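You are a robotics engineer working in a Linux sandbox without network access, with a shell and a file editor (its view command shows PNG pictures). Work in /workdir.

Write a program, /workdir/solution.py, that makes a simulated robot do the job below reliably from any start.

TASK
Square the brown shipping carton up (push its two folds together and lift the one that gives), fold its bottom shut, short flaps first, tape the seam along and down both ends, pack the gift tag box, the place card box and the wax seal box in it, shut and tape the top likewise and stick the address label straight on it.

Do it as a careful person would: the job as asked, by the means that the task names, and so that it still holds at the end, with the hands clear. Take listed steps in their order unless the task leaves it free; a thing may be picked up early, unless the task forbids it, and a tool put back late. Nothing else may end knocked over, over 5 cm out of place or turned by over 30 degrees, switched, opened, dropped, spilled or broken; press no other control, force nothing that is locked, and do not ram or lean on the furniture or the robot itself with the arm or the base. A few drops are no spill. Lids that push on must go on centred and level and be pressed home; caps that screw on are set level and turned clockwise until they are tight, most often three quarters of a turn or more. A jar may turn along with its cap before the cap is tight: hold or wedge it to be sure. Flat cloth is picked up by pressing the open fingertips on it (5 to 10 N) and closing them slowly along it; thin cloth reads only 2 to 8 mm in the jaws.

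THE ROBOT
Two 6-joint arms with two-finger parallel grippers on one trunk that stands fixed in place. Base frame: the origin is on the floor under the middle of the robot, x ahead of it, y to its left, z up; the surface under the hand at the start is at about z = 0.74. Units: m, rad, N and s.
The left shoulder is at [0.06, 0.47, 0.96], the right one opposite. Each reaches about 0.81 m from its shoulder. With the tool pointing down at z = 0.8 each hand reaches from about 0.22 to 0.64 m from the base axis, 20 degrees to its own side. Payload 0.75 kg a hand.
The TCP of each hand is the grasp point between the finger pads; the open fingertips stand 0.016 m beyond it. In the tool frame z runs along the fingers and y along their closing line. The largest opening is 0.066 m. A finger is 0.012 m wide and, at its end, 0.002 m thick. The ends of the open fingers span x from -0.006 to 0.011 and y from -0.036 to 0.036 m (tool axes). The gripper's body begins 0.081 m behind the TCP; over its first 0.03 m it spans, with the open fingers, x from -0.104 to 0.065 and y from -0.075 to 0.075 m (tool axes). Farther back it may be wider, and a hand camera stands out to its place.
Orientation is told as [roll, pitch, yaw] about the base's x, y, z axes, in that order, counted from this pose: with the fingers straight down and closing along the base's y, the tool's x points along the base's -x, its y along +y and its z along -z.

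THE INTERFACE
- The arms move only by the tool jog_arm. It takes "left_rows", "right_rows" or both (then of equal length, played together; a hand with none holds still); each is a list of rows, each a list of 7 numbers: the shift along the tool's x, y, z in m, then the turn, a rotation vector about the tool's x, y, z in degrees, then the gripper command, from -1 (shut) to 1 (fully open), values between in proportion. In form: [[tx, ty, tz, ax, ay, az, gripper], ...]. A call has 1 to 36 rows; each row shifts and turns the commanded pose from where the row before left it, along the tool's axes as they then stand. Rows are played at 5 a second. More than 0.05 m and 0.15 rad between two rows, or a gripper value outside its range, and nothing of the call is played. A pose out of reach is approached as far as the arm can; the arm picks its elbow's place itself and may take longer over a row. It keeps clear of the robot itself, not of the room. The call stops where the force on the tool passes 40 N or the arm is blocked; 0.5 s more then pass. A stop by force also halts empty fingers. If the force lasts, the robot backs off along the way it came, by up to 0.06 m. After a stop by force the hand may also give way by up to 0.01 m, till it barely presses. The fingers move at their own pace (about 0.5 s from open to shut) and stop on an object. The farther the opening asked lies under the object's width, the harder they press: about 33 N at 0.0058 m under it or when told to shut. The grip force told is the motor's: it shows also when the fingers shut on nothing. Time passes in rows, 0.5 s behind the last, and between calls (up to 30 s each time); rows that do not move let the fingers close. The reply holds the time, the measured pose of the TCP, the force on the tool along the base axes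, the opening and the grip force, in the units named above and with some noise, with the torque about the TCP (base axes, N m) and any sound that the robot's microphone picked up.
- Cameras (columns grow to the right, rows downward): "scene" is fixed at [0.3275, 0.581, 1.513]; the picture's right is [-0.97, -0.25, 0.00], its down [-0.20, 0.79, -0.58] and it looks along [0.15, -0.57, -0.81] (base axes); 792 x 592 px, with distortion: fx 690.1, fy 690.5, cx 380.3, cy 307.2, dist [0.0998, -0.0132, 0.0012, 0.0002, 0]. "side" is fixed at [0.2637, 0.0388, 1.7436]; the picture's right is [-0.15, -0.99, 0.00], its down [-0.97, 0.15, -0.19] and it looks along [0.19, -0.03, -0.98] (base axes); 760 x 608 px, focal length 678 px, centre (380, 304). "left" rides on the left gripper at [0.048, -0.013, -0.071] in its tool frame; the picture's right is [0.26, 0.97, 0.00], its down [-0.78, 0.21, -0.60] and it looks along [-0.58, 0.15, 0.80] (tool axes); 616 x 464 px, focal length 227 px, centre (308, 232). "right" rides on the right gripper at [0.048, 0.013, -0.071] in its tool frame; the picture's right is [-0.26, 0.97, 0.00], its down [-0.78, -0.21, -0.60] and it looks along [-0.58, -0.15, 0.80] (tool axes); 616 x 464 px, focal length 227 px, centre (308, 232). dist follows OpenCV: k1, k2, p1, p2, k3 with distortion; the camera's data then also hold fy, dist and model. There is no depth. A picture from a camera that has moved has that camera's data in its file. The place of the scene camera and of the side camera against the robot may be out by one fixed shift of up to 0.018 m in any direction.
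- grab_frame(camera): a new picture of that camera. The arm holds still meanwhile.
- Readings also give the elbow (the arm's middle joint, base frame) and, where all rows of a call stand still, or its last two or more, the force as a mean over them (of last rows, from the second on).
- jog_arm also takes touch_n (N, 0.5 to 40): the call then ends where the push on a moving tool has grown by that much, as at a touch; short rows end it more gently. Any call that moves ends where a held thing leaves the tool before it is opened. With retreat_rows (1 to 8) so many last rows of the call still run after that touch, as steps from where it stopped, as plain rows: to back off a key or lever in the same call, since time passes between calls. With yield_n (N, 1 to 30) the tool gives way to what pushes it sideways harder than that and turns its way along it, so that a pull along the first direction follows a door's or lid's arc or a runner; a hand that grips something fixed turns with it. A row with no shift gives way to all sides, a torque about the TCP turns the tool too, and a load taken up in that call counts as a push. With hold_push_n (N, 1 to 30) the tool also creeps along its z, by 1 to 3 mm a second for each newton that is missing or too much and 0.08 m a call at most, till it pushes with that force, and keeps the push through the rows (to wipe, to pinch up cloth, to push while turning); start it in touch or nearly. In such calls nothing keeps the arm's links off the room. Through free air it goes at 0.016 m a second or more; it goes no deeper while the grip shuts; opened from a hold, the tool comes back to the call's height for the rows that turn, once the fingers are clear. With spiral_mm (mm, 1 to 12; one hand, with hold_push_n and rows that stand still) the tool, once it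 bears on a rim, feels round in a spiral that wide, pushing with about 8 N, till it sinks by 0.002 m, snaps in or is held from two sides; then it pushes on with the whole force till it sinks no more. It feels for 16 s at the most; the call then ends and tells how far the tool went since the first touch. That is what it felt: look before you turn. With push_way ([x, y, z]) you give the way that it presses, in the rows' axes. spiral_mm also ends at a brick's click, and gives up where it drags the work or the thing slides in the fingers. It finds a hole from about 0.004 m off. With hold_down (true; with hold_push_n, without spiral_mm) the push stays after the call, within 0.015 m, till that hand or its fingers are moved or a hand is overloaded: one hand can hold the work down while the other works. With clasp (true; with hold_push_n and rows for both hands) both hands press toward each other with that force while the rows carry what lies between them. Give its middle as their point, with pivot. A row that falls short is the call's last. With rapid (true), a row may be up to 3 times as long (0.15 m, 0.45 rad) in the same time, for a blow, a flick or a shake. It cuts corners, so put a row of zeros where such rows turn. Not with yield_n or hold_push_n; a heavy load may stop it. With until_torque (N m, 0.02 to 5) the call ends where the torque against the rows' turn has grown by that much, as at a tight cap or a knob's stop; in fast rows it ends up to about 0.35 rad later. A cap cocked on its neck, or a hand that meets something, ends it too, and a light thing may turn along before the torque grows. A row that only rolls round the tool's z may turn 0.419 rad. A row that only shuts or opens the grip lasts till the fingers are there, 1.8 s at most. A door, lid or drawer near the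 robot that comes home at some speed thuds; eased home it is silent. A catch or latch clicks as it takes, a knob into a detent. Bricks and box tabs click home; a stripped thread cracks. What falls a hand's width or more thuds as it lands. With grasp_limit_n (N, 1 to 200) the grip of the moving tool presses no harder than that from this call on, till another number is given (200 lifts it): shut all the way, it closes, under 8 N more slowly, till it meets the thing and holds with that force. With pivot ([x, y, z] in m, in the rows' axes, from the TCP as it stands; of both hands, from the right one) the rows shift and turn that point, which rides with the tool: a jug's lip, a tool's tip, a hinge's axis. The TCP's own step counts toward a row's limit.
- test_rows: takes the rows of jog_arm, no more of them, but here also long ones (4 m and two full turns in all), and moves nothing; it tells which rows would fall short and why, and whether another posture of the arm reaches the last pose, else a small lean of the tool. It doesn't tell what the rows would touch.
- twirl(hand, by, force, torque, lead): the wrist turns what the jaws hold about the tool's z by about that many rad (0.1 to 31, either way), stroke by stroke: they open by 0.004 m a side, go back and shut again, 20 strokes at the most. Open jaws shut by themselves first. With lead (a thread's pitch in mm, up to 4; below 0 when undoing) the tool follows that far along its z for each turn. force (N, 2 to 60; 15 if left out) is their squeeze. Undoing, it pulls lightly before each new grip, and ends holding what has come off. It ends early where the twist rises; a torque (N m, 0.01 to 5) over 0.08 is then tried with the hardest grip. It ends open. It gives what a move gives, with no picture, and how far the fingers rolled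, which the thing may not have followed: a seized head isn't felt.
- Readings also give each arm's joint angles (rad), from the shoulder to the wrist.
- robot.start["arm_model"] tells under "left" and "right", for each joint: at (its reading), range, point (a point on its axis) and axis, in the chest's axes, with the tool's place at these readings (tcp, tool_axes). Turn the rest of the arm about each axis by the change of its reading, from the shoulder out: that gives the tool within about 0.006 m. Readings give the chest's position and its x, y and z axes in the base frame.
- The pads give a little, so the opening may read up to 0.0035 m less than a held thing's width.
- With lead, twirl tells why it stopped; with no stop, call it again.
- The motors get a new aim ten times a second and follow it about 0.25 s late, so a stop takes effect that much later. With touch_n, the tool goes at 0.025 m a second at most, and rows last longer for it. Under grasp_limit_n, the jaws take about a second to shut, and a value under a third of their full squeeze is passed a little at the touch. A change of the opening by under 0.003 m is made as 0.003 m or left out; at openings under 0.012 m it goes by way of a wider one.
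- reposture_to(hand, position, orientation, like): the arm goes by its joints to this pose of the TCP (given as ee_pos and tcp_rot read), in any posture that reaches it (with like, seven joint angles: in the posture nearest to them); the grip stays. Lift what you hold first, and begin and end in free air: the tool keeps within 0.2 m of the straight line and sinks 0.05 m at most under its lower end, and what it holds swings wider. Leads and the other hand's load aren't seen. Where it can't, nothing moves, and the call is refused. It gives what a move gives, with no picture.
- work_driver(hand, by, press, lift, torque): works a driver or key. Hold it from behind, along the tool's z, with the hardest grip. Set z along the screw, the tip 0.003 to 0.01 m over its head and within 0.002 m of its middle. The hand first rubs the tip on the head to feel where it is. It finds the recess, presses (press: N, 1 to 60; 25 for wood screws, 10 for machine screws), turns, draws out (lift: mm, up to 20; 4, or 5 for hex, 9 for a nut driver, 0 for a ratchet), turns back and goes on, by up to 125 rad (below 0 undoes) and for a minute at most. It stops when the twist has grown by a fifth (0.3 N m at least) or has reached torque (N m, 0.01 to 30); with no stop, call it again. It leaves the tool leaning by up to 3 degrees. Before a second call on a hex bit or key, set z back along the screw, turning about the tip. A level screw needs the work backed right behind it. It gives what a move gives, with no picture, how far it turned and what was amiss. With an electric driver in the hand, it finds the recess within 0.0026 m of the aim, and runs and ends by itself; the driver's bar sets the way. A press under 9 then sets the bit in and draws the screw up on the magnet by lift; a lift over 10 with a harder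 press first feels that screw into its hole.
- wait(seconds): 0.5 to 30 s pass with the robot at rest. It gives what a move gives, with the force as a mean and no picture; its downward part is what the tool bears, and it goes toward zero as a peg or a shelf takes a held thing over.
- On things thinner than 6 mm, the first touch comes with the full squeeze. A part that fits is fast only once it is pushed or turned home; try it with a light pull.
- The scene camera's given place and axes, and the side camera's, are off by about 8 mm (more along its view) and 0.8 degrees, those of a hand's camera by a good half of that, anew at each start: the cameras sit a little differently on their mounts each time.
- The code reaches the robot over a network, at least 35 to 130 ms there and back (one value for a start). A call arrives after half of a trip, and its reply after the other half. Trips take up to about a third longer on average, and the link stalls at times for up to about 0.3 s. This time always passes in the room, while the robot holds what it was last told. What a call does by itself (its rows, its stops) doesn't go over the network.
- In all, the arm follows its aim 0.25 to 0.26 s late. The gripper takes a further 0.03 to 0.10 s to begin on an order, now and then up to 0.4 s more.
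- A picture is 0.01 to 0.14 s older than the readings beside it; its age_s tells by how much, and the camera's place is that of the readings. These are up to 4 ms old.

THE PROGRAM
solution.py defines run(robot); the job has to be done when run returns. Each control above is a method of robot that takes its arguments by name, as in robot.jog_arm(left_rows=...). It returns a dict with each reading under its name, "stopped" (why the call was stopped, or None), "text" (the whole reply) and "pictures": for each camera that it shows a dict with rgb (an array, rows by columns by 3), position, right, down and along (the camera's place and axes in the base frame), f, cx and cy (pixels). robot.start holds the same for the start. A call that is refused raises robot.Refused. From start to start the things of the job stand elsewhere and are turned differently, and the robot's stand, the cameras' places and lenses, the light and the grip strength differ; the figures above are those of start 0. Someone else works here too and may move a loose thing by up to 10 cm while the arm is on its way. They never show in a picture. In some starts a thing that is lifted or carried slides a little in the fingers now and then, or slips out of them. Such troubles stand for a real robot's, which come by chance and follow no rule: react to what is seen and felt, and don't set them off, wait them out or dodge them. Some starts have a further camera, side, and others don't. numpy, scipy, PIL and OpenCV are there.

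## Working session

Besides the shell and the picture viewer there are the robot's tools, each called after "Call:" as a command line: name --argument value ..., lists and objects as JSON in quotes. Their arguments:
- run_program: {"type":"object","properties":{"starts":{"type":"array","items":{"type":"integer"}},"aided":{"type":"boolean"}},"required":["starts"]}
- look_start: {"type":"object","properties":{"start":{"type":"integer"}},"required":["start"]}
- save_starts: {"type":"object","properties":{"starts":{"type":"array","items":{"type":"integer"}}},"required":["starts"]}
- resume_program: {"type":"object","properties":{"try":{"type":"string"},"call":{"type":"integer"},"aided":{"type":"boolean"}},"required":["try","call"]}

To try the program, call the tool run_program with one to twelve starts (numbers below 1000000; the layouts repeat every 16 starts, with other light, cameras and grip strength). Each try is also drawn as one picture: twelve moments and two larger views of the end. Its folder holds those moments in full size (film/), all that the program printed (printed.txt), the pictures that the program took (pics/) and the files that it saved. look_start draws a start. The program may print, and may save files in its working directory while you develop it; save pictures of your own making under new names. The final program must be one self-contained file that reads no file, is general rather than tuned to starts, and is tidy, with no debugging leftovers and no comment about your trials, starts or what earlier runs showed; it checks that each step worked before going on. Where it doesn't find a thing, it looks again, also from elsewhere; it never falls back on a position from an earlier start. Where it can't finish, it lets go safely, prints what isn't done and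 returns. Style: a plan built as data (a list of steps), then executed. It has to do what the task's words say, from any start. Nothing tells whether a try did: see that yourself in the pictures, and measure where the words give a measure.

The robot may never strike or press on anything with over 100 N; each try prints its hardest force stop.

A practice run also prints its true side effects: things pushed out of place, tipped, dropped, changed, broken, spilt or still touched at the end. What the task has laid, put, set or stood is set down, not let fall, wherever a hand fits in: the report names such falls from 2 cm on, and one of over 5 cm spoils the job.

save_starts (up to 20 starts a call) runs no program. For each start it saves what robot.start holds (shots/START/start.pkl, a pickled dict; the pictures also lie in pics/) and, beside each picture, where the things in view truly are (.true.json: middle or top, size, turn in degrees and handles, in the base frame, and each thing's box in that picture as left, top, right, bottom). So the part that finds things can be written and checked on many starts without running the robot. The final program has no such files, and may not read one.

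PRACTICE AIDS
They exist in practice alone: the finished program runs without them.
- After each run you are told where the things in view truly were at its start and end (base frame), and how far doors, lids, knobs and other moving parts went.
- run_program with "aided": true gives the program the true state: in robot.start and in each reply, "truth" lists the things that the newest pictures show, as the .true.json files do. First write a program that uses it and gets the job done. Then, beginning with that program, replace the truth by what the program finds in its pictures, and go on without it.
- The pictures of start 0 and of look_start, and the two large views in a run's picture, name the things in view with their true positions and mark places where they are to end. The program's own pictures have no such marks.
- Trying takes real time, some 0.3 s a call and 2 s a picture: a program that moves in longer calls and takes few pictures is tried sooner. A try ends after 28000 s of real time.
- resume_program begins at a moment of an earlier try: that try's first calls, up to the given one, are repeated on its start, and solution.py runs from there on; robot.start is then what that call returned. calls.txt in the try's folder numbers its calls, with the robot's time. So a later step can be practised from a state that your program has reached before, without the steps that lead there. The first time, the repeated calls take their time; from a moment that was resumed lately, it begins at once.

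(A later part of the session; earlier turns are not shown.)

```bash
cd /workdir && cat src/c_rig.py
```

```text
# ---------------------------------------------------------------- moving the arms

LAG = rad(vec(0.1, 0.8, 0.48, 0.25, 0.27, 0.2))         # how far friction keeps each joint behind its command
DROOP = rad(vec(0, 0.21, 0.3, 1.6, 1.6, 1.6))           # how far each joint sinks for 1 N m of the arm's own weight
GIVE = rad(vec(0.76, 0.18, 0.16, 0.85, 0.16, 3.0))      # how far each joint gives to 1 N m from outside
STRETCHED = vec(-9, -9, CRANK + 0.1, -9, -9, -9)
ERROR_SPREAD = np.r_[rad(vec(0.8, 0.5, 0.5, 3, 2, 3)), 0.012, 0.012, 0.002, [0.0035] * 3, [rad(0.5)] * 3]


def read_pose(reply, hand):
    return Pose(reply[hand + "_ee_pos"], Rotation.from_euler("xyz", reply[hand + "_tcp_rot"]).as_matrix() @ DOWN)


def grip_for(opening):
    return float(np.clip((opening - 0.002) / 0.032 - 1, -1, 1))


def tips_at(point, R):
    """The pose of the TCP that puts the middle of the fingertips at a point."""
    return Pose(point - R @ TIP, R)


class Arm:
    """One arm: how its true pose differs from its readings, and what to command to reach a true pose."""

    def __init__(self, hand, start):
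        self.hand, self.side = hand, SIDE[hand]
        self.error = np.zeros(15)                       # joint offsets, shift of the base, shift and turn of the camera
        self.sightings = []
        self.command = read_pose(start, hand)
        self.mount = self.command.inv() @ camera_pose(start["pictures"][hand])
        self.read(start)
        self.aim = self.q.copy()                        # the joint readings that the last row was meant to give
        self.trend, self.bias, self.adrift = np.zeros(6), np.zeros(6), False
        self.grip, self.push, self.point = 1.0, np.zeros(3), TIP
        self.carried, self.hold, self.pinching = None, Pose(), False
        self.taken = None                               # the hand's pose as it took the thing, from where that lay
        self.held, self.load = [], (0.0, np.zeros(3))   # the blocks of what it carries; their mass and its place

    def read(self, reply):
        rough = np.delete(reply[self.hand + "_joint angles"], 2)
        self.q = inverse(self.hand, read_pose(reply, self.hand), rough)[0]
        self.opening = reply[self.hand + "_finger_gap"]
        self.force = vec(*reply[self.hand + "_wrist_force"])

    def true(self, q, error=None):
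        error = self.error if error is None else error
        return forward(self.hand, q + error[:6]) + error[6:9]

    def eye(self, error=None):
        error = self.error if error is None else error
        return Pose(self.mount.p + error[9:12], rot(error[12:]) @ self.mount.R)

    @property
    def pose(self):
        return self.true(self.q)

    @property
    def goal(self):
        return self.true(self.aim).pushing(self.push)

    @property
    def miss(self):
        return self.pose(self.point) - self.goal(self.point)

    def postures(self, pose, near, margin=0.06):
        """The joint readings that give a true pose, the nearest to `near` first."""
        found = [q - self.error[:6] for q in inverse(self.hand, pose + -self.error[6:9], near + self.error[:6])]
        return [q for q in found if (q > Q_LOW + margin).all() and (q < Q_HIGH - margin).all() and q[2] > CRANK + 0.15]

    def trace(self, path, q):
        """The joint readings along a path of true poses from q on, or None where the arm can't follow it."""
        track = [q]
        for pose in path:
            found = self.postures(pose, track[-1])
            if not found or np.abs(found[0] - track[-1]).max() > 1.5:
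                return None
            track.append(found[0])
        return track[1:]

    def bend(self, path, point, slacks):
        """Smooth joint readings, clear of the joints' ends and of a straight wrist, that keep a point of the hand on a path
        of poses and let the hand's axes give way where they must; slacks are the matrices of how far they may turn.
        Returns them and the worst turn, as a multiple of the slack."""
        count, weights, best = len(path), np.linalg.inv(slacks), (None, np.inf)
        smooth = np.kron(np.diff(np.eye(count), axis=0), np.eye(6)) / 0.35
        for q in inverse(self.hand, path[count // 2], self.aim):
            track, low, high = np.tile(q, (count, 1)), np.maximum(Q_LOW + 0.11, STRETCHED + 0.5), Q_HIGH - 0.2
            (low if q[4] > 0 else high)[4] = 0.2 * np.sign(q[4])
            for _ in range(30):
                outside = np.clip(track, low, high) - track
                normal = smooth.T @ smooth + np.diag(1e3 * (outside != 0).ravel() + 1.0)
                pull, misses = 1e3 * outside.ravel() - smooth.T @ smooth @ track.ravel(), []
                for k, (pose, weight) in enumerate(zip(path, weights)):
                    points, axes, tcp = chain(self.hand, track[k] + self.error[:6])
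                    rates = np.vstack([np.cross(axes, tcp(point) - points).T / 0.001, weight @ axes.T])
                    misses.append(np.r_[(pose(point) - tcp(point) - self.error[6:9]) / 0.001, weight @ rotvec(pose.R @ tcp.R.T)])
                    normal[6 * k:6 * k + 6, 6 * k:6 * k + 6] += rates.T @ rates
                    pull[6 * k:6 * k + 6] += rates.T @ misses[-1]
                step = np.linalg.solve(normal, pull).reshape(count, 6)
                track = track + step / np.maximum(1, np.abs(step).max(1, keepdims=True) / 0.25)
                if np.abs(step).max() < 0.004:
                    break
            best = min(best, (track, np.abs(misses).max()), key=lambda b: b[1])
        return best

    def ease(self, q):
        """How far, in rad, the arm is from its joints' ends, from full stretch and from a straight wrist."""
        ends = np.minimum(q - Q_LOW, Q_HIGH - q).min(-1)
        return np.min([ends, 0.6 * (q[..., 2] - CRANK - 0.1), np.abs(q[..., 4]), np.abs(q[..., 4] + self.error[4])], 0)

    def sag(self, q):
        """How far the joints give under the arm's own weight, the load and the push that is asked for."""
        points, axes, tcp = chain(self.hand, q)

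        def torque(at, force, joints=6):
            return (np.cross(at - points, force) * axes).sum(1) * (np.arange(6) < joints)

        weight = -9.81 * EZ
        own = torque(points[2], 0.7 * weight, 2) + torque(points[3], 0.5 * weight, 3) + torque(tcp((-0.015, 0, -0.12)), 0.3 * weight)
        return DROOP * own + GIVE * (torque(tcp(self.load[1]), self.load[0] * weight) - torque(tcp(self.point), self.push)) + self.bias

    def ask(self, q):
        """What to command for the joints to come to rest at q."""
        self.trend = np.clip(self.trend + (q - self.aim) / rad(0.12), -1, 1)
        return np.clip(q - self.sag(q) + LAG * self.trend, np.maximum(Q_LOW + 0.01, STRETCHED), Q_HIGH - 0.01)

    def row(self, q, push):
        self.push = push
        command = forward(self.hand, self.ask(q))
        step = self.command.inv() @ command
        shift, turn = step.p, rotvec(step.R)
        shift, turn = shift * min(1, 0.0495 / (norm(shift) + 1e-12)), turn * min(1, 0.149 / (norm(turn) + 1e-12))
        self.command, self.aim = self.command @ Pose(shift, rot(turn)), q
        return [float(x) for x in (*shift, *deg(turn), self.grip)]

    def calibrate(self, q, pose, information):
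        """Takes in one sighting of the camera's true pose at the joint readings q."""
        floor = np.diag([0.0005 ** 2] * 3 + [0.002 ** 2] * 3)
        weight = np.linalg.cholesky(np.linalg.inv(np.linalg.inv(information) + floor)).T
        self.sightings.append((q, pose, weight))

        def misses(x):
            out = []
            for q, seen, weight in self.sightings:
                eye = self.true(q, x * ERROR_SPREAD) @ self.eye(x * ERROR_SPREAD)
                out.append(weight @ np.r_[seen.p - eye.p, rotvec(seen.R @ eye.R.T)])
            return np.concatenate(out)

        fit = least_squares(lambda x: np.r_[misses(x), x], self.error / ERROR_SPREAD, loss="soft_l1", f_scale=2.0)
        self.error = fit.x * ERROR_SPREAD
        return np.abs(misses(fit.x)).max()


class Rig:
    """Both arms and all cameras, in the frame in which the mat lies where it was first seen."""

    def __init__(self, robot):
        self.robot, self.reply = robot, robot.start
        self.arms = {hand: Arm(hand, robot.start) for hand in SIDE}
        self.left, self.right = self.arms["left"], self.arms["right"]
        self.fixed = {name: camera_pose(p) for name, p in robot.start["pictures"].items() if name not in SIDE}
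        self.white = {name: vec(5.45, 0, 0.02) for name in robot.start["pictures"]}
        self.mat = None

    def call(self, control, **arguments):
        self.reply = getattr(self.robot, control)(**arguments)
        for arm in self.arms.values():
            arm.read(self.reply)
        return self.reply

    def look(self, name):
        picture = self.robot.grab_frame(camera=name)["pictures"][name]
        if name in self.fixed:
            return View(name, picture, self.fixed[name], self.white[name])
        arm = self.arms[name]
        q = inverse(name, camera_pose(picture) @ arm.mount.inv(), arm.q)[0]
        view = View(name, picture, arm.true(q) @ arm.eye(), self.white[name])
        view.q = q
        return view

    def play(self, tracks, patience=0, **options):
        """Plays tracks ({arm: [(q, push), ...]}) together, a row for each entry; patience is how often they may stall."""
        count = max(len(track) for track in tracks.values())
        for first in range(0, count, 36):
            rows = {arm.hand + "_rows": [arm.row(*track[min(k, len(track) - 1)]) for k in range(first, min(count, first + 36))]
                    for arm, track in tracks.items()}
            reply = self.call("jog_arm", **rows, **options)
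            if reply["stopped"] or "out of reach" in reply["text"]:
                for arm in tracks:
                    arm.aim, arm.push, arm.adrift = arm.q.copy(), np.zeros(3), True
                    arm.command = forward(arm.hand, arm.q if reply["stopped"] else arm.ask(arm.q))
                stall = re.search(r"row (\d+).*force", reply["stopped"] or "")
                if patience and stall:
                    return self.go_on(tracks, first + int(stall[1]), patience - 1)
                raise Trouble("a move was cut short: " + (reply["stopped"] or "out of reach"))

    def go_on(self, tracks, row, patience):
        """Near full stretch the joints' friction may stop a light push as if it were a hard one. Goes on from that row,
        slowly and with less push."""
        for arm in tracks:
            arm.aim = arm.q + arm.sag(arm.q)
        rest = {arm: [(q, 0.7 * push) for q, push in track[min(row, len(track)) - 1:]] for arm, track in tracks.items()}
        self.glide(rest, 0.008, patience=patience)

    def glide(self, tracks, speed=np.inf, **options):
        """Plays tracks together, with more rows between their entries where one would be too long or too fast."""
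        fine = {arm: [] for arm in tracks}
        for k in range(max(len(track) for track in tracks.values())):
            ends = {arm: (fine[arm][-1] if k else (arm.aim, arm.push), track[min(k, len(track) - 1)]) for arm, track in tracks.items()}
            marks = np.linspace(0, 1, 2 + int(max(np.abs(b[0] - a[0]).max() for a, b in ends.values()) / 0.1))
            rows = np.r_[0, np.cumsum(np.max([rows_needed(arm, a, b, marks, speed) for arm, (a, b) in ends.items()], 0) + 1e-6)]
            for t in np.interp(np.linspace(0, rows[-1], int(rows[-1] - 1e-3) + 2)[1:], rows, marks):
                for arm, (a, b) in ends.items():
                    fine[arm].append((a[0] + (b[0] - a[0]) * t, a[1] + (b[1] - a[1]) * t))
        self.play(fine, **options)

    def move(self, goals, speed=0.2, **options):
        """Straight lines through one or more true poses ({arm: pose or [pose, ...]}), the hands keeping pace."""
        goals = {arm: [arm.goal] + (goal if isinstance(goal, list) else [goal]) for arm, goal in goals.items()}
        paths = {arm: [] for arm in goals}
        for k in range(1, max(len(goal) for goal in goals.values())):
            ends = {arm: (goal[min(k - 1, len(goal) - 1)], goal[min(k, len(goal) - 1)]) for arm, goal in goals.items()}
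            parts = max(1, *(int(np.ceil(max(d, a / 4) * 5 / speed - 1e-6)) for d, a in (p.gap(q) for p, q in ends.values())))
            for arm, (a, b) in ends.items():
                paths[arm] += [a.toward(b, (j + 1) / parts) for j in range(parts)]
        tracks = {arm: arm.trace(path, arm.aim) for arm, path in paths.items()}
        if None in tracks.values():
            raise Trouble("a hand can't follow its path")
        self.glide({arm: list(zip(tracks[arm], (pose.push for pose in paths[arm]))) for arm in paths}, **options)

    def swing(self, routes):
        """Goes by the joints through free air ({arm: [q, ...]})."""
        self.glide({arm: [(q, np.zeros(3)) for q in route] for arm, route in routes.items()})

    def sync(self, arm, q):
        """Goes by the joints to q, and leaves the commanded pose known exactly."""
        arm.push = np.zeros(3)
        command = forward(arm.hand, arm.ask(q))
        try:
            self.call("reposture_to", hand=arm.hand, position=command.p.tolist(), like=np.insert(q, 2, 0).tolist(),
                      orientation=Rotation.from_matrix(command.R @ DOWN).as_euler("xyz").tolist())
            arm.command, arm.aim, arm.adrift = command, q, False
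        except self.robot.Refused:
            self.swing({arm: [q]})

    def stay(self, arms, rows=1, **options):
        self.play({arm: [(arm.aim, arm.push)] * rows for arm in arms}, **options)

    def settle(self, *arms):
        """In free air: learns by how much the joints have missed their aim, and makes up for it."""
        for arm in arms:
            miss = arm.q - arm.aim
            arm.bias += miss * np.where(miss * arm.trend < 0, 1.0, 0.7)
            arm.trend = np.where(np.abs(miss) > rad(0.15), -np.sign(miss), arm.trend)
        self.stay(arms)

    def grip(self, arm, opening, rows=3, **options):
        arm.grip = grip_for(opening)
        self.stay([arm], rows, **options)


def rows_needed(arm, a, b, marks, speed):
    """How many rows a straight move of the joints takes from mark to mark. Near full stretch the joints' friction reads
    as a great force, so the arm has to rise and fold slowly there."""
    qs, rows = a[0] + (b[0] - a[0]) * marks[:, None], []
    poses, step = [forward(arm.hand, q) for q in qs], qs[1] - qs[0]
    for q, here, there in zip(qs, poses, poses[1:]):
        distance, turn = here.gap(there)
        pace = max(norm(there(arm.point) - here(arm.point)), turn / 4) * 5 / speed
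        folding = max(step[2], -2 * step[1]) / (0.01 * np.exp(max(0, q[2] + step[2] / 2 - 0.76) / 0.14))
        rows.append(max(distance / 0.044, turn / 0.135, pace, folding, np.abs(step).max() / 0.25, norm(b[1] - a[1]) * marks[1] / 5))
    return rows


# ---------------------------------------------------------------- calibration

# camera's place from the mat's middle (y to the hand's own side), height over the table, and the wrist's roll
SIGHTINGS = [(-0.13, 0.22, 0.36, 0.6), (-0.04, 0.14, 0.27, 2.3), (-0.17, 0.05, 0.27, 1.2), (-0.2, 0.15, 0.24, -0.8),
             (-0.02, 0.25, 0.30, -1.9), (-0.12, 0.1, 0.33, -0.2), (-0.1, 0.2, 0.3, 1.7)]


def parked(arm):
    return vec(0.25, -0.45, 1.75, 0, 1.75, 0.25)


def gaze(arm, eye, target, roll):
    """Joint readings that put the hand's camera at `eye`, looking at `target`, with the wrist rolled about so."""
    poses = [Pose(eye, aim(target - eye, heading(a))) @ arm.eye().inv() for a in np.arange(0, 2 * np.pi, 0.2)]
    found = [q for pose in poses for q in arm.postures(pose, arm.aim, 0.15) if q[2] > 0.55 and q[4] > 0.25 and abs(q[3]) < 1.4]
    return min(found, key=lambda q: abs(q[5] - roll), default=None)


def calibrate(rig):
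    for arm in rig.arms.values():
        rig.sync(arm, parked(arm))
    views = [rig.look(name) for name in rig.fixed]
    rig.mat = find_mat(views)
    if rig.mat is None:
        raise Trouble("the mat is not to be seen")
    for view in views:
        if align_to_mat(view, rig.mat, 0.012, 0.015, (25, 12, 6, 3, 2)) is not None:
            rig.fixed[view.name] = view.pose
        rig.white[view.name] = table_white(view, rig.mat)
    for arm in rig.arms.values():
        for x, y, z, roll in SIGHTINGS:
            q = gaze(arm, rig.mat + vec(x, y * arm.side, z), rig.mat + vec(-0.02, 0.03 * arm.side, 0), roll)
            if q is None:
                continue
            rig.sync(arm, q)
            view = rig.look(arm.hand)
            information = align_to_mat(view, rig.mat, 0.02, 0.06, (45, 25, 12, 6, 3, 2))
            if information is not None and view.grid_marks > 50:
                rig.white[arm.hand] = table_white(view, rig.mat)
                worst = arm.calibrate(view.q, view.pose, information)
                if len(arm.sightings) >= 5 and worst < 4:
                    break
        rig.sync(arm, parked(arm))
        if len(arm.sightings) < 3:
            raise Trouble(f"the {arm.hand} hand's camera can't be set against the mat")
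```

```bash
cd /workdir && cat src/l_tape.py && cat src/b_vis.py
```

```text
# ---------------------------------------------------------------- taping a seam

TAIL = 0.044
ACROSS, ASIDE = 0.014, -0.042                           # where the holding fingers end: across the seam, and beside the gun


def skew(lean):
    """How fully the gun is skewed. Only at a low slope do the jaws bear its weight and its push on the left end together,
    and there it is rolled a little, to keep the hand up."""
    return np.clip((30 - lean) / 18, 0, 1)


def gun_on(carton, hold, along, depth, face, lean, force=0.0, off=0.0):
    """The hand's pose with the gun's roller on the seam's line, so far along it to the left and so far below the top.
    face is -90 on the right end, 0 on the top and 90 on the left end; lean is the gun's slope."""
    ahead = -carton.u
    normal = ahead * np.sin(rad(face)) + EZ * np.cos(rad(face))
    nose, side = -(ahead * np.cos(rad(lean)) + EZ * np.sin(rad(lean))), np.cross(EZ, ahead)
    R = rot(rad(4) * skew(lean) * EZ) @ rot(rad(18) * skew(lean) * ahead) @ np.column_stack([nose, np.cross(side, nose), side])
    roller = carton.top + along * ahead - depth * EZ + (ROLLER_RADIUS + off) * normal
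    return (Pose(roller - R @ ROLLER, R) @ hold).pushing(-force * normal + 0.2 * force * np.cross(side, normal))


# The gun's way, leg by leg: along, depth, face, lean, force and how far off the carton.
GUN_LEGS = {
    "wait": [(0.16, 0, 0, 42, 0, 0.15)],
    "over": [(0.02, 0, 0, 44, 0, 0.12), (-0.07, 0, 0, 46, 0, 0.09), (-END, 0, -25, 51, 0, 0.05), (-END, 0, -90, 63, 0, 0.012),
             (-END, TAIL, -90, 72, 0, 0.007)],
    "start": [(-END, TAIL, -90, 73, 0), (-END, TAIL, -90, 75, 7, -0.016), (-END, 0.02, -90, 73, 7, -0.016),
              (-END, -0.004, -90, 69, 6, -0.013), (-END, -0.018, -90, 67, 3, -0.012), (-0.1, 0, 0, 66, 4), (-0.1, 0, 0, 67, 0, 0.008),
              (-0.085, 0, 0, 68, 0, 0.008), (-0.083, 0, 0, 69, 8, -0.002), (-0.05, 0, 0, 75, 8, -0.002)],
    "along": [(along, 0, 0, 79, 8, -0.002) for along in (-0.025, 0.02, 0.065, 0.105)] + [(0.103, 0, 0, lean, 5) for lean in (70, 60, 50)],
    "round": [(0.103, 0, 0, 42, 0, 0.012), (END + 0.008, 0, 0, 30, 0, 0.012), (END + 0.024, 0, 0, 20, 0, 0.004),
              (END, 0.009, 90, 12, 0, 0.01)],
    "press": [(END, 0.009, 90, 12, 4, off) for off in (-0.003, -0.008, -0.013, -0.018)],
    "tilt": [(END, 0.02, 90, 20, 4, -0.004), (END, 0.026, 90, 28, 4, -0.004)],
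    "cut": [(END, 0.028, 90, lean, 6, -0.005) for lean in (35, 41, 46, 51, 56)],
    "away": [(END, 0.036, 90, 48, 0, 0.02), (END, 0, 90, 45, 0, 0.025), (END, 0, 10, 42, 0, 0.1)]}


def gun_legs(carton, arm, hold):
    """The tracks of the gun's legs, and by how much of the allowed slack the gun has to be turned askew."""
    places = [where for leg in GUN_LEGS.values() for where in leg]
    path = [gun_on(carton, hold, *where) for where in places]
    slacks = [carton.level.R @ np.diag(rad(vec(4, 2, 8) + skew(where[3]) * vec(4, 0, -5))) for where in places]
    track, worst = arm.bend(path, hold.inv()(ROLLER), slacks)
    entries = iter(zip(track, (pose.push for pose in path)))
    return {name: [next(entries) for _ in leg] for name, leg in GUN_LEGS.items()}, worst


def flat_on(carton, along, turn, across, height, force=0.0, lean=70):
    """The pose in which the back of the shut fingers lies flat across the seam."""
    way = rot(rad(turn) * EZ) @ carton.w
    R = aim(slant(way, lean), EZ)
    return Pose(carton.top - along * carton.u + across * carton.w + height * EZ - R @ vec(-0.001, 0, 0.016), R).pushing(-force * EZ)


def shutting_path(carton, along, turn):
    """The fingers come down flat on both long flaps, and go with the far one's edge till both are shut."""
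    first = min(carton.flaps[2], rad(45))
    path = [flat_on(carton, along, turn, ACROSS + FLAP * (1 - np.sin(a)), FLAP * np.cos(a), 14 * (a - first) / (np.pi / 2 - first))
            for a in np.linspace(first, np.pi / 2, 5)]
    return [path[0] + (0.04 * EZ - 0.06 * carton.w), path[0] + 0.018 * EZ] + path


def taping_costs(cell, carton, sites):
    """The gun has to be turned askew where the seam runs too straight away from the left shoulder or begins too far from
    it, and where it runs so far across, or ends so near, that the wrist comes to its end."""
    x, y = (sites[:, :2] - shoulder("left")[:2]).T
    distance, across, height = np.hypot(x, y), deg(np.arctan2(y, x) - sites[:, 2]), carton.top[2] - TABLE
    askew = np.max([30 * distance + 8.7 * height - 0.09 * across - 14.8, 0.24 * (across - 19), 19.5 - 30 * distance - 18 * height], 0)
    gun = [gun_on(carton, GUN_HOLD, *GUN_LEGS[leg][k]) @ GUN_HOLD.inv() for leg, k in (("over", -1), ("cut", 0), ("away", 0))]
    hands = [(cell.right, flat_on(carton, 0.035, 0, across, 0)) for across in (ACROSS, ASIDE)]
    cost = site_costs(cell, carton.folded(90, 90, 90, 90), sites, hands, [block for pose in gun for block in placed(pose, GUN.blocks)])
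    return cost + 0.4 * askew ** 3 + lack(sites[:, 0] - 0.35, 0.05)


def holder_way(cell, legs):
    """The way for the hand that holds the flaps shut, out of the way of the gun's arm; its along and turn; and how it
    leans when it has stepped aside, where the robot's body is near."""
    arm, carton, leans, found = cell.right, cell.carton, (70, 59), []
    passing = [block for q, _ in legs["over"][-3:] + legs["start"][::2] for block in arm_blocks(cell.left, q)]
    for place in product((0.035, 0.015, 0.055), (0, -10, 10, 20, -20)):
        paths = [shutting_path(carton, *place) + [flat_on(carton, *place, ASIDE, -0.03, 0, lean)] for lean in leans]
        way = Way(arm, paths, cell.obstacles("carton"), 0.45)
        if way.path:
            room = clearance(passing, arm_blocks(arm, arm.trace(way.path, way.q)[-2]))
            found.append((min(0.012, room) + 0.05 * way.ease - 0.0001 * len(found), way, place, leans[way.choice]))
    if not found:
        raise Trouble("the flaps are out of reach")
    return max(found, key=lambda f: f[0])[1:]


def peering_way(cell, arm):
    """To where an open hand's camera sees the end of the carton on its side, and the top."""
    inward, arm.grip = arm.side * cell.carton.u, 1.0
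    end = cell.carton.top - END * inward
    axes = [aim(slant(rot(rad(turn) * EZ) @ inward, lean), EZ) for lean in (50, 38) for turn in (0, 25, -25)]
    return Way(arm, [[backed(tips_at(end, R), 0.14)] * 2 for R in axes], cell.obstacles())


def tape_shares(carton, views):
    """How much tape shows along the seam and down the right and the left end. Gloss and shade change the tape's colour,
    so it is told by how it differs from the card to both sides."""
    def share(places, normal):
        points = carton.top + np.array(places)[:, None] @ carton.level.R.T + np.outer((0, -0.042, 0.042), carton.w)
        seen, taped = np.zeros((2, len(places)), bool)
        for view in views:
            uv = view.project(points)
            shown = (view.inside(uv) & (view.sample(uv, view.hidden) == 0)).all(1) & (unit(view.pose.p - points[0, 0]) @ normal > 0.25)
            f = view.sample(uv) * (0.4, 1, 1)
            seen |= shown
            taped |= shown & (norm(f[:, :1] - f[:, 1:], axis=-1).min(1) > 0.08)
        return taped.sum() / max(seen.sum(), len(places) / 2)

    seam = [(along, across, 0) for along in np.arange(-0.1, 0.101, 0.01) for across in (-0.009, 0.009)]
    ends = [[(k * END, across, -depth) for depth in (0.011, 0.028) for across in (-0.008, 0, 0.008)] for k in (1, -1)]
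    return share(seam, EZ), share(ends[0], carton.u), share(ends[1], -carton.u)


def glide_until(cell, arm, track, speed, sound):
    """Goes along a track entry by entry, till that sound is heard."""
    for entry in track:
        cell.glide({arm: [entry]}, speed)
        if sound in cell.reply.get("heard", ""):
            break


def lay_left_tail(cell, legs, opening):
    """Presses the roller on the left end till the tape takes, runs it up to the edge and down, and tilts the gun till the
    blade cuts. As the push pries the jaws wider than that opening, the roller sinks nine times as far."""
    left, carton = cell.left, cell.carton
    cell.glide({left: legs["round"]}, 0.06)
    glide_until(cell, left, legs["press"], 0.04, "rip")
    rise = np.clip(carton.top[2] - left.pose(left.point)[2] + 9 * (left.opening - opening) - 0.007, 0, 0.025)
    cell.move({left: [(left.goal + (0.002 * carton.u + height * EZ)).pushing(left.push) for height in (rise, rise, rise - 0.023)]}, 0.03)
    cell.glide({left: legs["tilt"]}, 0.06)
    glide_until(cell, left, legs["cut"], 0.06, "snap")
    cell.glide({left: legs["away"]}, 0.1)


def run_tape(cell):
    """The right hand holds the flaps shut and the carton down, while the left one runs the gun up the right end, along
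    the seam and down the left end."""
    left, right = cell.left, cell.right
    cell.check_hold(left)
    legs, right.grip = gun_legs(cell.carton, left, left.hold)[0], -1.0
    cell.travel({left: legs["wait"][0][0]})
    holder, place, lean = holder_way(cell, legs)
    cell.approach("carton", holder)
    right.point = vec(-0.008, 0, -0.002)
    cell.move({right: holder.path[2:-1]}, 0.05)
    carton, support = cell.carton.folded(90, 90, 90, 90).fitted(cell.views(), WIDE)
    legs, askew = gun_legs(carton, left, left.hold)
    if support < SEEN or askew > 3:
        raise Trouble("the carton is not shut, or not where the gun can be run over it")
    cell.things["carton"] = carton
    cell.glide({left: legs["over"][:-2]}, 0.15)
    cell.settle(left)
    cell.glide({left: legs["over"][-2:]}, 0.08)
    cell.taped.append(carton.stance)
    opening = left.opening
    cell.glide({left: legs["start"]}, 0.033, patience=3)
    aside = [(ACROSS, 0), (ACROSS, 0.014), (ASIDE, 0.014, 0, lean), (ASIDE, 0, 0, lean), (ASIDE, 0, 13, lean)]
    cell.move({right: [flat_on(carton, *place, *where) for where in aside]}, 0.08)
    cell.glide({left: legs["along"]}, 0.05, patience=3)
    lay_left_tail(cell, legs, opening)
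    cell.move({right: [right.goal + 0.04 * EZ, holder.path[0]]}, 0.12)
    right.point = TIP


def tape_seam(cell):
    """Takes the gun, tapes the seam, puts the gun back and looks at the tape."""
    left = cell.left
    shut = [cell.carton.folded(90, 90, 90, 90)] * (cell.carton.stance in cell.taped)
    carton = cell.known("carton", cell.carton.folded(42, 88, 42, 88), *shut)
    if carton.stance not in cell.taped and best_site(cell, carton, [taping_costs])[1] > 2 * DETOUR:
        if left.carried:
            put_back(cell, left)
        fold_long_flaps(cell)
    if not left.carried:
        leans = (0, 0), (6, 0), (-6, 0), (6, 6), (-12, 0), (12, 8), (18, 10), (24, 12), (30, 16)
        take(cell, left, "tape gun", [(GUN_HOLD, rad(vec(*lean, 0))) for lean in leans], 0.047, 200)
    run_tape(cell)
    put_back(cell, left)
    cell.begin(*(peering_way(cell, arm) for arm in cell.arms.values()))
    views = cell.views()
    seam, *ends = tape_shares(cell.locate(cell.carton, views=views), views)
    if seam < 0.85 or min(ends) < (0.8 if cell.taped.count(carton.stance) < 3 else 0.4):
        raise Trouble("the tape does not run along the seam and down both ends")


# ---------------------------------------------------------------- pictures

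def camera_pose(picture):
    axes = np.column_stack([picture["right"], picture["down"], picture["along"]])
    return Pose(picture["position"], Rotation.from_matrix(axes).as_matrix())


class View:
    """A picture with its camera. Its features are log brightness, log green/red and log green/blue."""

    def __init__(self, name, picture, pose, white=(5.45, 0, 0.02)):
        self.name, self.pose, self.rgb = name, pose, np.asarray(picture["rgb"])
        self.f = vec(picture["f"], picture.get("fy", picture["f"]))
        self.c = vec(picture["cx"], picture["cy"])
        self.dist = picture.get("dist")
        self.size = vec(*self.rgb.shape[1::-1])
        self.hidden = np.zeros(self.rgb.shape[:2], np.uint8)
        self.log = log = np.log(cv2.GaussianBlur(self.rgb.astype(np.float32), (0, 0), 0.6) + 12)
        self.feat = np.dstack([log.mean(2), log[..., 1] - log[..., 0], log[..., 1] - log[..., 2]])
        self.balance(white)

    def balance(self, white):
        """Stacks the features, counted from those of the bare table, on the picture's own colours."""
        self.white, self.maps = white, {}
        self.stack = np.dstack([self.feat - np.float32(white), np.exp(self.log)])

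    def depth(self, points):
        return (np.asarray(points) - self.pose.p) @ self.pose.R[:, 2]

    def project(self, points, pose=None):
        pose = pose or self.pose
        X = (np.asarray(points, float) - pose.p) @ pose.R
        xy = X[..., :2] / np.maximum(X[..., 2:], 1e-3)
        if self.dist is not None:
            k1, k2, p1, p2, k3 = self.dist
            x, y = xy[..., 0], xy[..., 1]
            r2 = np.minimum(x * x + y * y, 2.0)
            k = 1 + r2 * (k1 + r2 * (k2 + r2 * k3))
            xy = np.stack([x * k + 2 * p1 * x * y + p2 * (r2 + 2 * x * x),
                           y * k + p1 * (r2 + 2 * y * y) + 2 * p2 * x * y], -1)
        return xy * self.f + self.c

    def inside(self, uv, margin=2):
        return ((uv > margin) & (uv < self.size - 1 - margin)).all(-1)

    def cover(self, solid, mask):
        """Paints a convex solid's shadow into a mask, and returns which of its corners go round it."""
        uv = np.float32(np.clip(self.project(solid), -4000, 4000))
        hull = cv2.convexHull(uv, returnPoints=False)[:, 0]
        cv2.fillConvexPoly(mask, np.int32(uv[hull] * 16), 1, shift=4)
        return hull

    def hide(self, solids):
        for solid in solids:
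            if self.depth(solid).min() > -0.005:
                self.cover(solid, self.hidden)

    def behind(self, solids):
        """The same view with these solids marked as well."""
        view = copy(self)
        view.hidden, view.maps = self.hidden.copy(), {}
        view.hide(solids)
        return view

    def sample(self, uv, image=None):
        image = self.feat if image is None else image
        flat = uv.reshape(-1, 2).astype(np.float32)
        grid = np.vstack([flat, np.zeros((1000 - len(flat) % 1000, 2), np.float32)]).reshape(-1, 1000, 2)
        out = cv2.remap(image, grid[..., 0], grid[..., 1], cv2.INTER_LINEAR, borderMode=cv2.BORDER_REPLICATE)
        return out.reshape((-1,) + image.shape[2:])[:len(flat)].reshape(uv.shape[:-1] + image.shape[2:])

    def across(self, points, along, outward):
        """Where edge points lie in the picture, the edge's normal there, and pixels per metre along it."""
        uv = self.project(points)
        t = self.project(points + 1e-3 * along) - uv
        n = t[:, ::-1] * (-1, 1) / (norm(t, axis=1, keepdims=True) + 1e-12)
        k = ((self.project(points + 1e-3 * outward) - uv) * n).sum(1)
        return uv, n * np.where(k < 0, -1, 1)[:, None], np.abs(k) * 1e3

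    def profile(self, uv, n, reach, image=None):
        """Half-pixel steps across an edge: the steps, what is seen there, and whether it is in the picture."""
        d = np.arange(-reach, reach + 0.01, 0.5)
        line = uv[:, None] + d[None, :, None] * n[:, None]
        t = (n[:, ::-1] * (-1.5, 1.5))[:, None]
        return d, sum(self.sample(line + k * t, image) for k in (-1, 0, 1)) / 3, self.inside(line)


def peak(d, score):
    """Place and height of each row's highest score."""
    k = np.clip(score.argmax(1), 1, len(d) - 2)
    a, b, c = (score[np.arange(len(k)), k + j] for j in (-1, 0, 1))
    return d[k] + 0.5 * np.clip(0.5 * (a - c) / np.minimum(a - 2 * b + c, -1e-9), -1, 1), b * (b >= a) * (b >= c)


def along_lines(lines, step):
    """Points on (from, to, outward) lines, with the lines' directions and outward directions."""
    out = []
    for a, b, outward in lines:
        a, b = np.asarray(a, float), np.asarray(b, float)
        k = max(2, round(norm(b - a) / step))
        out.append([a + (b - a) * ((np.arange(k) + 0.5) / k)[:, None], np.tile(unit(b - a), (k, 1)),
                    np.tile(vec(*outward), (k, 1))])
    return [np.vstack(part) for part in zip(*out)]


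def soften(r):
    """Residuals whose squares sum to a Cauchy loss."""
    return np.sign(r) * np.sqrt(np.log1p(r * r))


def table_grid(xs, ys, z):
    X, Y = np.meshgrid(xs, ys, indexing="ij")
    return np.stack([X, Y, np.full_like(X, z)], -1)


# ---------------------------------------------------------------- the cutting mat, as a ruler for all cameras

MAT_RIM = along_lines([((k * 0.2, -0.22, 0), (k * 0.2, 0.22, 0), (k, 0, 0)) for k in (1, -1)]
                      + [((-0.2, k * 0.22, 0), (0.2, k * 0.22, 0), (0, k, 0)) for k in (1, -1)], 0.005)
MAT_GRID = along_lines([((x, -0.2, 0), (x, 0.2, 0), EX) for x in np.arange(-0.18, 0.18, 0.05)]
                       + [((-0.18, y, 0), (0.18, y, 0), EY) for y in np.arange(-0.2, 0.21, 0.05)], 0.01)


def find_mat(views):
    """Middle of the mat: the place that holds the most green and the least bare table."""
    grid = table_grid(np.arange(0.1, 1.0, 0.004), np.arange(-0.5, 0.5, 0.004), TABLE)
    score = np.zeros(grid.shape[:2], np.float32)
    for view in views:
        uv = view.project(grid)
        f = view.sample(uv)
        bare = (f[..., 0] > 4.9) & (np.abs(f[..., 1]) < 0.1) & (f[..., 2] < 0.15)
        score += ((f[..., 1] > 0.18) * 1.0 - bare) * view.inside(uv) / len(views)
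    score = cv2.boxFilter(score, -1, (110, 100))
    return grid[np.unravel_index(score.argmax(), score.shape)] if score.max() > 0.08 else None


def mat_marks(view, mat, reach, grid):
    """Points of the mat's rim or grid lines, with where they are seen and the normal there."""
    points, along, outward = MAT_GRID if grid else MAT_RIM
    points = points + mat
    uv, n, scale = view.across(points, along, outward)
    ok = view.inside(uv, 6 if grid else -reach) & (view.depth(points) > 0.03) & (scale > (300 if grid else 100))
    points, uv, n = points[ok], uv[ok], n[ok]
    if not len(points):
        return points, uv, n
    d, f, seen = view.profile(uv, n, reach + 3)
    if grid:
        a, mid, b = f[:, 2:-10], f[:, 6:-6], f[:, 10:-2]
        good = (np.minimum(a[..., 1], b[..., 1]) > 0.15) & (np.abs(a[..., 0] - b[..., 0]) < 0.12)
        score = (mid[..., 0] - 0.5 * (a[..., 0] + b[..., 0])) / 0.03
    else:
        a, b, light = f[:, :-12], f[:, 12:], np.exp(f[..., 0])
        good = ((a[..., 1] - b[..., 1] > 0.12) & (a[..., 1] > 0.1) & (b[..., 0] - a[..., 0] > 0.15)
                & (b[..., 2] < 0.17) & seen[:, :-12] & seen[:, 12:])
        score = (light[:, 7:-5] - light[:, 5:-7]) / 6
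    off, height = peak(d[6:-6], score * good)
    return points[height > 1], (uv + off[:, None] * n)[height > 1], n[height > 1]


def table_white(view, mat):
    """The features of the bare table round the mat."""
    points = mat + MAT_RIM[0] + 0.015 * MAT_RIM[2]
    uv = view.project(points)
    f = view.sample(uv)[view.inside(uv) & (view.depth(points) > 0.03)]
    f = f[(f[:, 0] > 4.6) & (np.abs(f[:, 1]) < 0.13) & (np.abs(f[:, 2]) < 0.16)]
    return np.median(f[f[:, 0] >= np.median(f[:, 0])], 0) if len(f) > 20 else view.white


def align_to_mat(view, mat, shift, turn, reaches):
    """Moves the view's camera so that the mat fits. Returns the fit's information matrix, or None."""
    given, x = view.pose, np.zeros(6)

    def moved(x):
        return Pose(given.p + x[:3], rot(x[3:]) @ given.R)

    def misses(x):
        return ((view.project(points, moved(x)) - uv) * n).sum(1)

    for reach in reaches:
        marks = [mat_marks(view, mat, reach, grid) for grid in ((False, True) if reach <= 3 else (False,))]
        points, uv, n = (np.vstack(part) for part in zip(*marks))
        if len(points) < 25:
            view.pose = given
            return None
        fit = least_squares(lambda x: np.r_[0.5 * soften(misses(x) / max(0.4, reach / 6)), x[:3] / shift, x[3:] / turn],
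                            x, x_scale=[0.01] * 3 + [0.03] * 3, max_nfev=30)
        x = fit.x
        view.pose = moved(x)
    if np.mean(np.abs(misses(x)) < 0.7) < 0.85:
        view.pose = given
        return None
    view.grid_marks = len(marks[-1][0])
    return fit.jac.T @ fit.jac
```

```bash
cd /workdir && for s in 200 201 202 203 204 205 206 207 208 209 210 211; do echo "== $s"; cat runs/101_start$s/printed.txt; done; ls runs/101_start204; cat mos.py
```

```text
== 200
Trying to tape the bottom: the tape does not run along the seam and down both ends
Trying to tape the top: the tape does not run along the seam and down both ends
The job is done.
== 201
Trying to tape the bottom: the tape gun is not where it was
The job is done.
== 202
The job is done.
== 203
Trying to pack the gift tag box: the gift tag box is not where it was
The job is done.
== 204
Trying to pack the wax seal box: the carton is not where it was
Trying to fold the top's long flaps: the long flaps have not stayed over the short ones
Trying to fold the top's long flaps: the long flaps have not stayed over the short ones
Trying to fold the top's long flaps: the long flaps have not stayed over the short ones
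Trying to fold the top's long flaps: the long flaps have not stayed over the short ones
Not done: fold the top's long flaps; tape the top; take the address label; stick the label on; see that the label lies straight.
== 205
The job is done.
== 206
Trying to tape the bottom: a move was cut short: stopped in row 6 (left hand): the held thing left the tool; the commanded pose is now the measured one
Trying to tape the bottom: the tape does not run along the seam and down both ends
Trying to tape the top: the tape does not run along the seam and down both ends
Trying to tape the top: the carton is not shut, or not where the gun can be run over it
The job is done.
== 207
The job is done.
== 208
Trying to tape the top: the tape does not run along the seam and down both ends
The job is done.
== 209
The job is done.
== 210
The job is done.
== 211
The job is done.
calls.txt
film
film.png
pics
printed.txt
solution.py
# mos.py run start cols scale name... : a mosaic of the program's own pictures
import sys,cv2,glob,numpy as np
d=glob.glob(f'/workdir/runs/{int(sys.argv[1]):03d}_start{sys.argv[2]}')[0]; cols=int(sys.argv[3]); w=int(sys.argv[4]); ims=[]
for n in sys.argv[5:]:
    im=cv2.resize(cv2.imread(glob.glob(f'{d}/pics/{n}*.png')[0]),(w,w*3//4),interpolation=cv2.INTER_AREA); cv2.putText(im,n,(4,16),0,0.55,(0,255,255),2); ims.append(im)
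ims+=[np.zeros_like(ims[0])]*(-len(ims)%cols)
cv2.imwrite('/workdir/shots.png',np.vstack([np.hstack(ims[i:i+cols]) for i in range(0,len(ims),cols)]))
```

```bash
cd /workdir && ls runs/101_start200/film; ls runs/101_start200/pics | wc -l; ls runs/101_start200/pics | grep png | tr '\n' ' '; echo; head -c 1500 runs/101_start200/calls.txt
```

```text
00_0s.png
01_133s.png
02_265s.png
03_463s.png
04_594s.png
05_677s.png
06_763s.png
07_858s.png
08_927s.png
09_1015s.png
10_1036s.png
11_1084s.png
550
000_left.png 000_right.png 000_scene.png 000_side.png 003_scene.png 004_side.png 006_left.png 008_left.png 011_left.png 013_left.png 015_left.png 019_right.png 021_right.png 024_right.png 026_right.png 029_right.png 031_scene.png 032_side.png 034_left.png 035_right.png 040_scene.png 041_side.png 042_left.png 043_right.png 050_scene.png 051_side.png 052_left.png 053_right.png 058_scene.png 059_side.png 060_left.png 061_right.png 069_scene.png 070_side.png 071_left.png 072_right.png 080_scene.png 081_side.png 082_left.png 083_right.png 088_scene.png 089_side.png 090_left.png 091_right.png 101_scene.png 102_side.png 103_left.png 104_right.png 109_scene.png 110_side.png 111_left.png 112_right.png 120_scene.png 121_side.png 122_left.png 123_right.png 127_scene.png 128_side.png 129_left.png 130_right.png 136_scene.png 137_side.png 138_left.png 139_right.png 143_scene.png 144_side.png 145_left.png 146_right.png 177_scene.png 178_side.png 179_left.png 180_right.png 184_scene.png 185_side.png 186_left.png 187_right.png 195_scene.png 196_side.png 197_right.png 202_scene.png 203_side.png 204_left.png 205_right.png 207_scene.png 208_side.png 209_left.png 210_right.png 237_scene.png 238_side.png 239_right.png 251_scene.png 252_side.png 253_left.png 254_right.png 256_scene.png 257_side.png 258_left.png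 259_right.png 261_scene.png 262_side.png 263_left.png 264_right.png 268_scene.png 269_side.png 270_left.png 271_right.png 278_scene.png 279_side.png 280_right.png 285_scene.png 286_side.png 287_left.png 288_right.png 290_scene.png 291_side.png 292_left.png 293_right.png 316_scene.png 317_side.png 318_right.png 332_scene.png 333_side.png 334_left.png 335_right.png 341_scene.png 342_side.png 343_left.png 344_right.png 353_scene.png 354_side.png 355_left.png 356_right.png 360_scene.png 361_side.png 362_left.png 363_right.png 370_scene.png 371_side.png 372_left.png 373_right.png 375_scene.png 376_side.png 377_left.png 378_right.png 382_scene.png 383_side.png 384_left.png 385_right.png 391_scene.png 392_side.png 393_right.png 397_scene.png 398_side.png 399_left.png 400_right.png 406_right.png 409_scene.png 410_side.png 411_left.png 412_right.png 416_scene.png 417_side.png 418_left.png 419_right.png 425_scene.png 426_side.png 427_right.png 431_scene.png 432_side.png 433_left.png 434_right.png 440_right.png 443_scene.png 444_side.png 445_left.png 446_right.png 450_scene.png 451_side.png 452_left.png 453_right.png 459_scene.png 460_side.png 461_right.png 465_scene.png 466_side.png 467_left.png 468_right.png 474_right.png 481_scene.png 482_side.png 483_left.png 484_right.png 491_scene.png 492_side.png 493_left.png 494_right.png 498_scene.png 499_side.png 500_left.png 501_right.png 530_scene.png 531_side.png 532_left.png 533_right.png 537_scene.png 538_side.png 539_left.png 540_right.png 547_scene.png 548_side.png 549_right.png 554_scene.png 555_side.png 556_left.png 557_right.png 559_scene.png 560_side.png 561_left.png 562_right.png 587_scene.png 588_side.png 589_right.png 600_scene.png 601_side.png 602_left.png 603_right.png 605_scene.png 606_side.png 607_left.png 608_right.png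 610_scene.png 611_side.png 612_left.png 613_right.png 617_scene.png 618_side.png 619_left.png 620_right.png 627_scene.png 628_side.png 629_right.png 634_scene.png 635_side.png 636_left.png 637_right.png 639_scene.png 640_side.png 641_left.png 642_right.png 661_scene.png 662_side.png 663_right.png 676_scene.png 677_side.png 678_left.png 679_right.png 683_scene.png 684_side.png 685_left.png 686_right.png 690_scene.png 691_side.png 692_left.png 693_right.png 701_scene.png 702_side.png 703_left.png 709_scene.png 710_side.png 711_left.png 712_right.png 724_scene.png 725_side.png 726_left.png 727_right.png 
1 2.1 s reposture_to
2 3.4 s reposture_to
3 3.5 s grab_frame
4 3.7 s grab_frame
5 6.0 s reposture_to
6 6.1 s grab_frame
7 7.5 s reposture_to
8 7.6 s grab_frame
9 9.8 s reposture_to
10 9.9 s grab_frame
11 12.6 s reposture_to
12 12.7 s grab_frame
13 14.6 s reposture_to
14 14.7 s grab_frame
15 17.2 s reposture_to
16 19.5 s reposture_to
17 19.6 s grab_frame
18 21.1 s reposture_to
19 21.2 s grab_frame
20 23.0 s reposture_to
21 23.1 s grab_frame
22 26.6 s reposture_to
23 26.7 s grab_frame
24 29.1 s reposture_to
25 29.2 s grab_frame
26 31.8 s reposture_to
27 31.9 s grab_frame
28 32.1 s grab_frame
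29 34.5 s jog_arm
30 34.6 s grab_frame
31 34.8 s grab_frame
32 46.0 s jog_arm
33 47.0 s jog_arm
34 47.9 s jog_arm
35 48.0 s grab_frame
36 48.2 s grab_frame
37 48.3 s grab_frame
38 48.5 s grab_frame
39 50.4 s jog_arm
40 53.6 s jog_arm
41 57.1 s jog_arm
42 63.2 s jog_arm
43 63.4 s grab_frame
44 63.6 s grab_frame
45 63.7 s grab_frame
46 63.9 s grab_frame
47 67.4 s jog_arm
48 68.5 s jog_arm
49 69.3 s jog_arm
50 69.4 s grab_frame
51 69.6 s grab_frame
52 69.8 s grab_frame
53 69.9 s grab_frame
54 71.6 s jog_arm
55 72.4 s jog_arm
56 73.3 s jog_arm
57 74.1 s jog_arm
58 76.1 s jog_arm
59 80.0 s jog_arm
60 80.1 s grab_frame
61 80.3 s grab_frame
62 80.5 s grab_frame
63 80.6 s grab_frame
64 85.3 s jog_arm
65 86.9 s wait
66 89.5 s jog_arm
67 92.3 s jog_arm
68 95.2 s jog_arm
69 95.4 s grab_frame
70 95.5 s grab_frame
71 95.7 s grab_frame
72 95.8 s grab_frame
73 100.0 s jog_arm
74 101.4 s jog_arm
75 102.3 s
```

View /workdir/runs/101_start200/film.png

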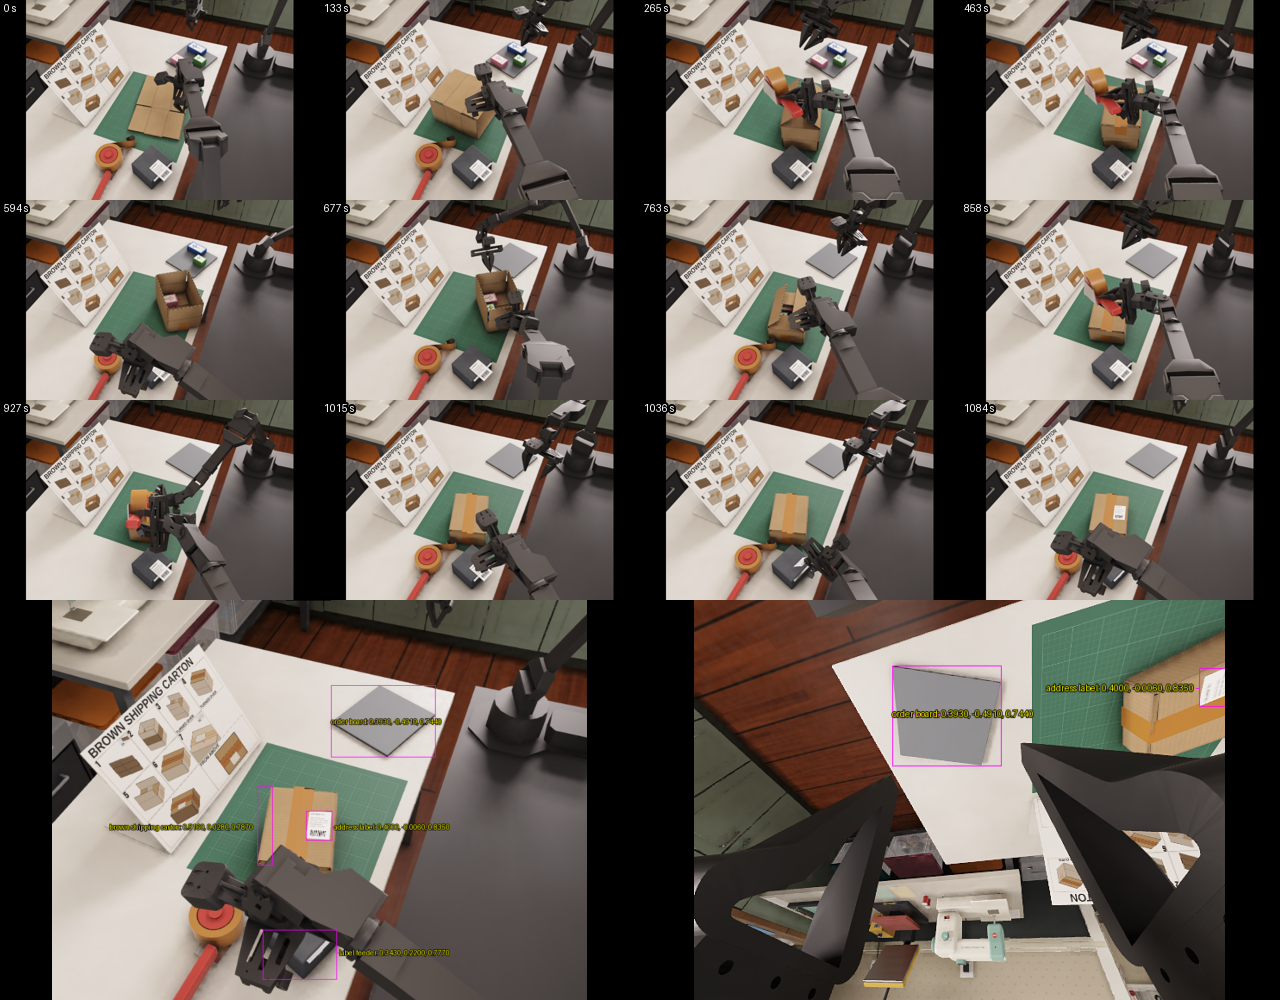

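```bash
cd /workdir && python3 mos.py 101 200 4 400 251_scene 252_side 253_left 254_right 332_scene 333_side 334_left 335_right 600_scene 601_side 602_left 603_right 676_scene 677_side 678_left 679_right
```

```text
(no output)
```

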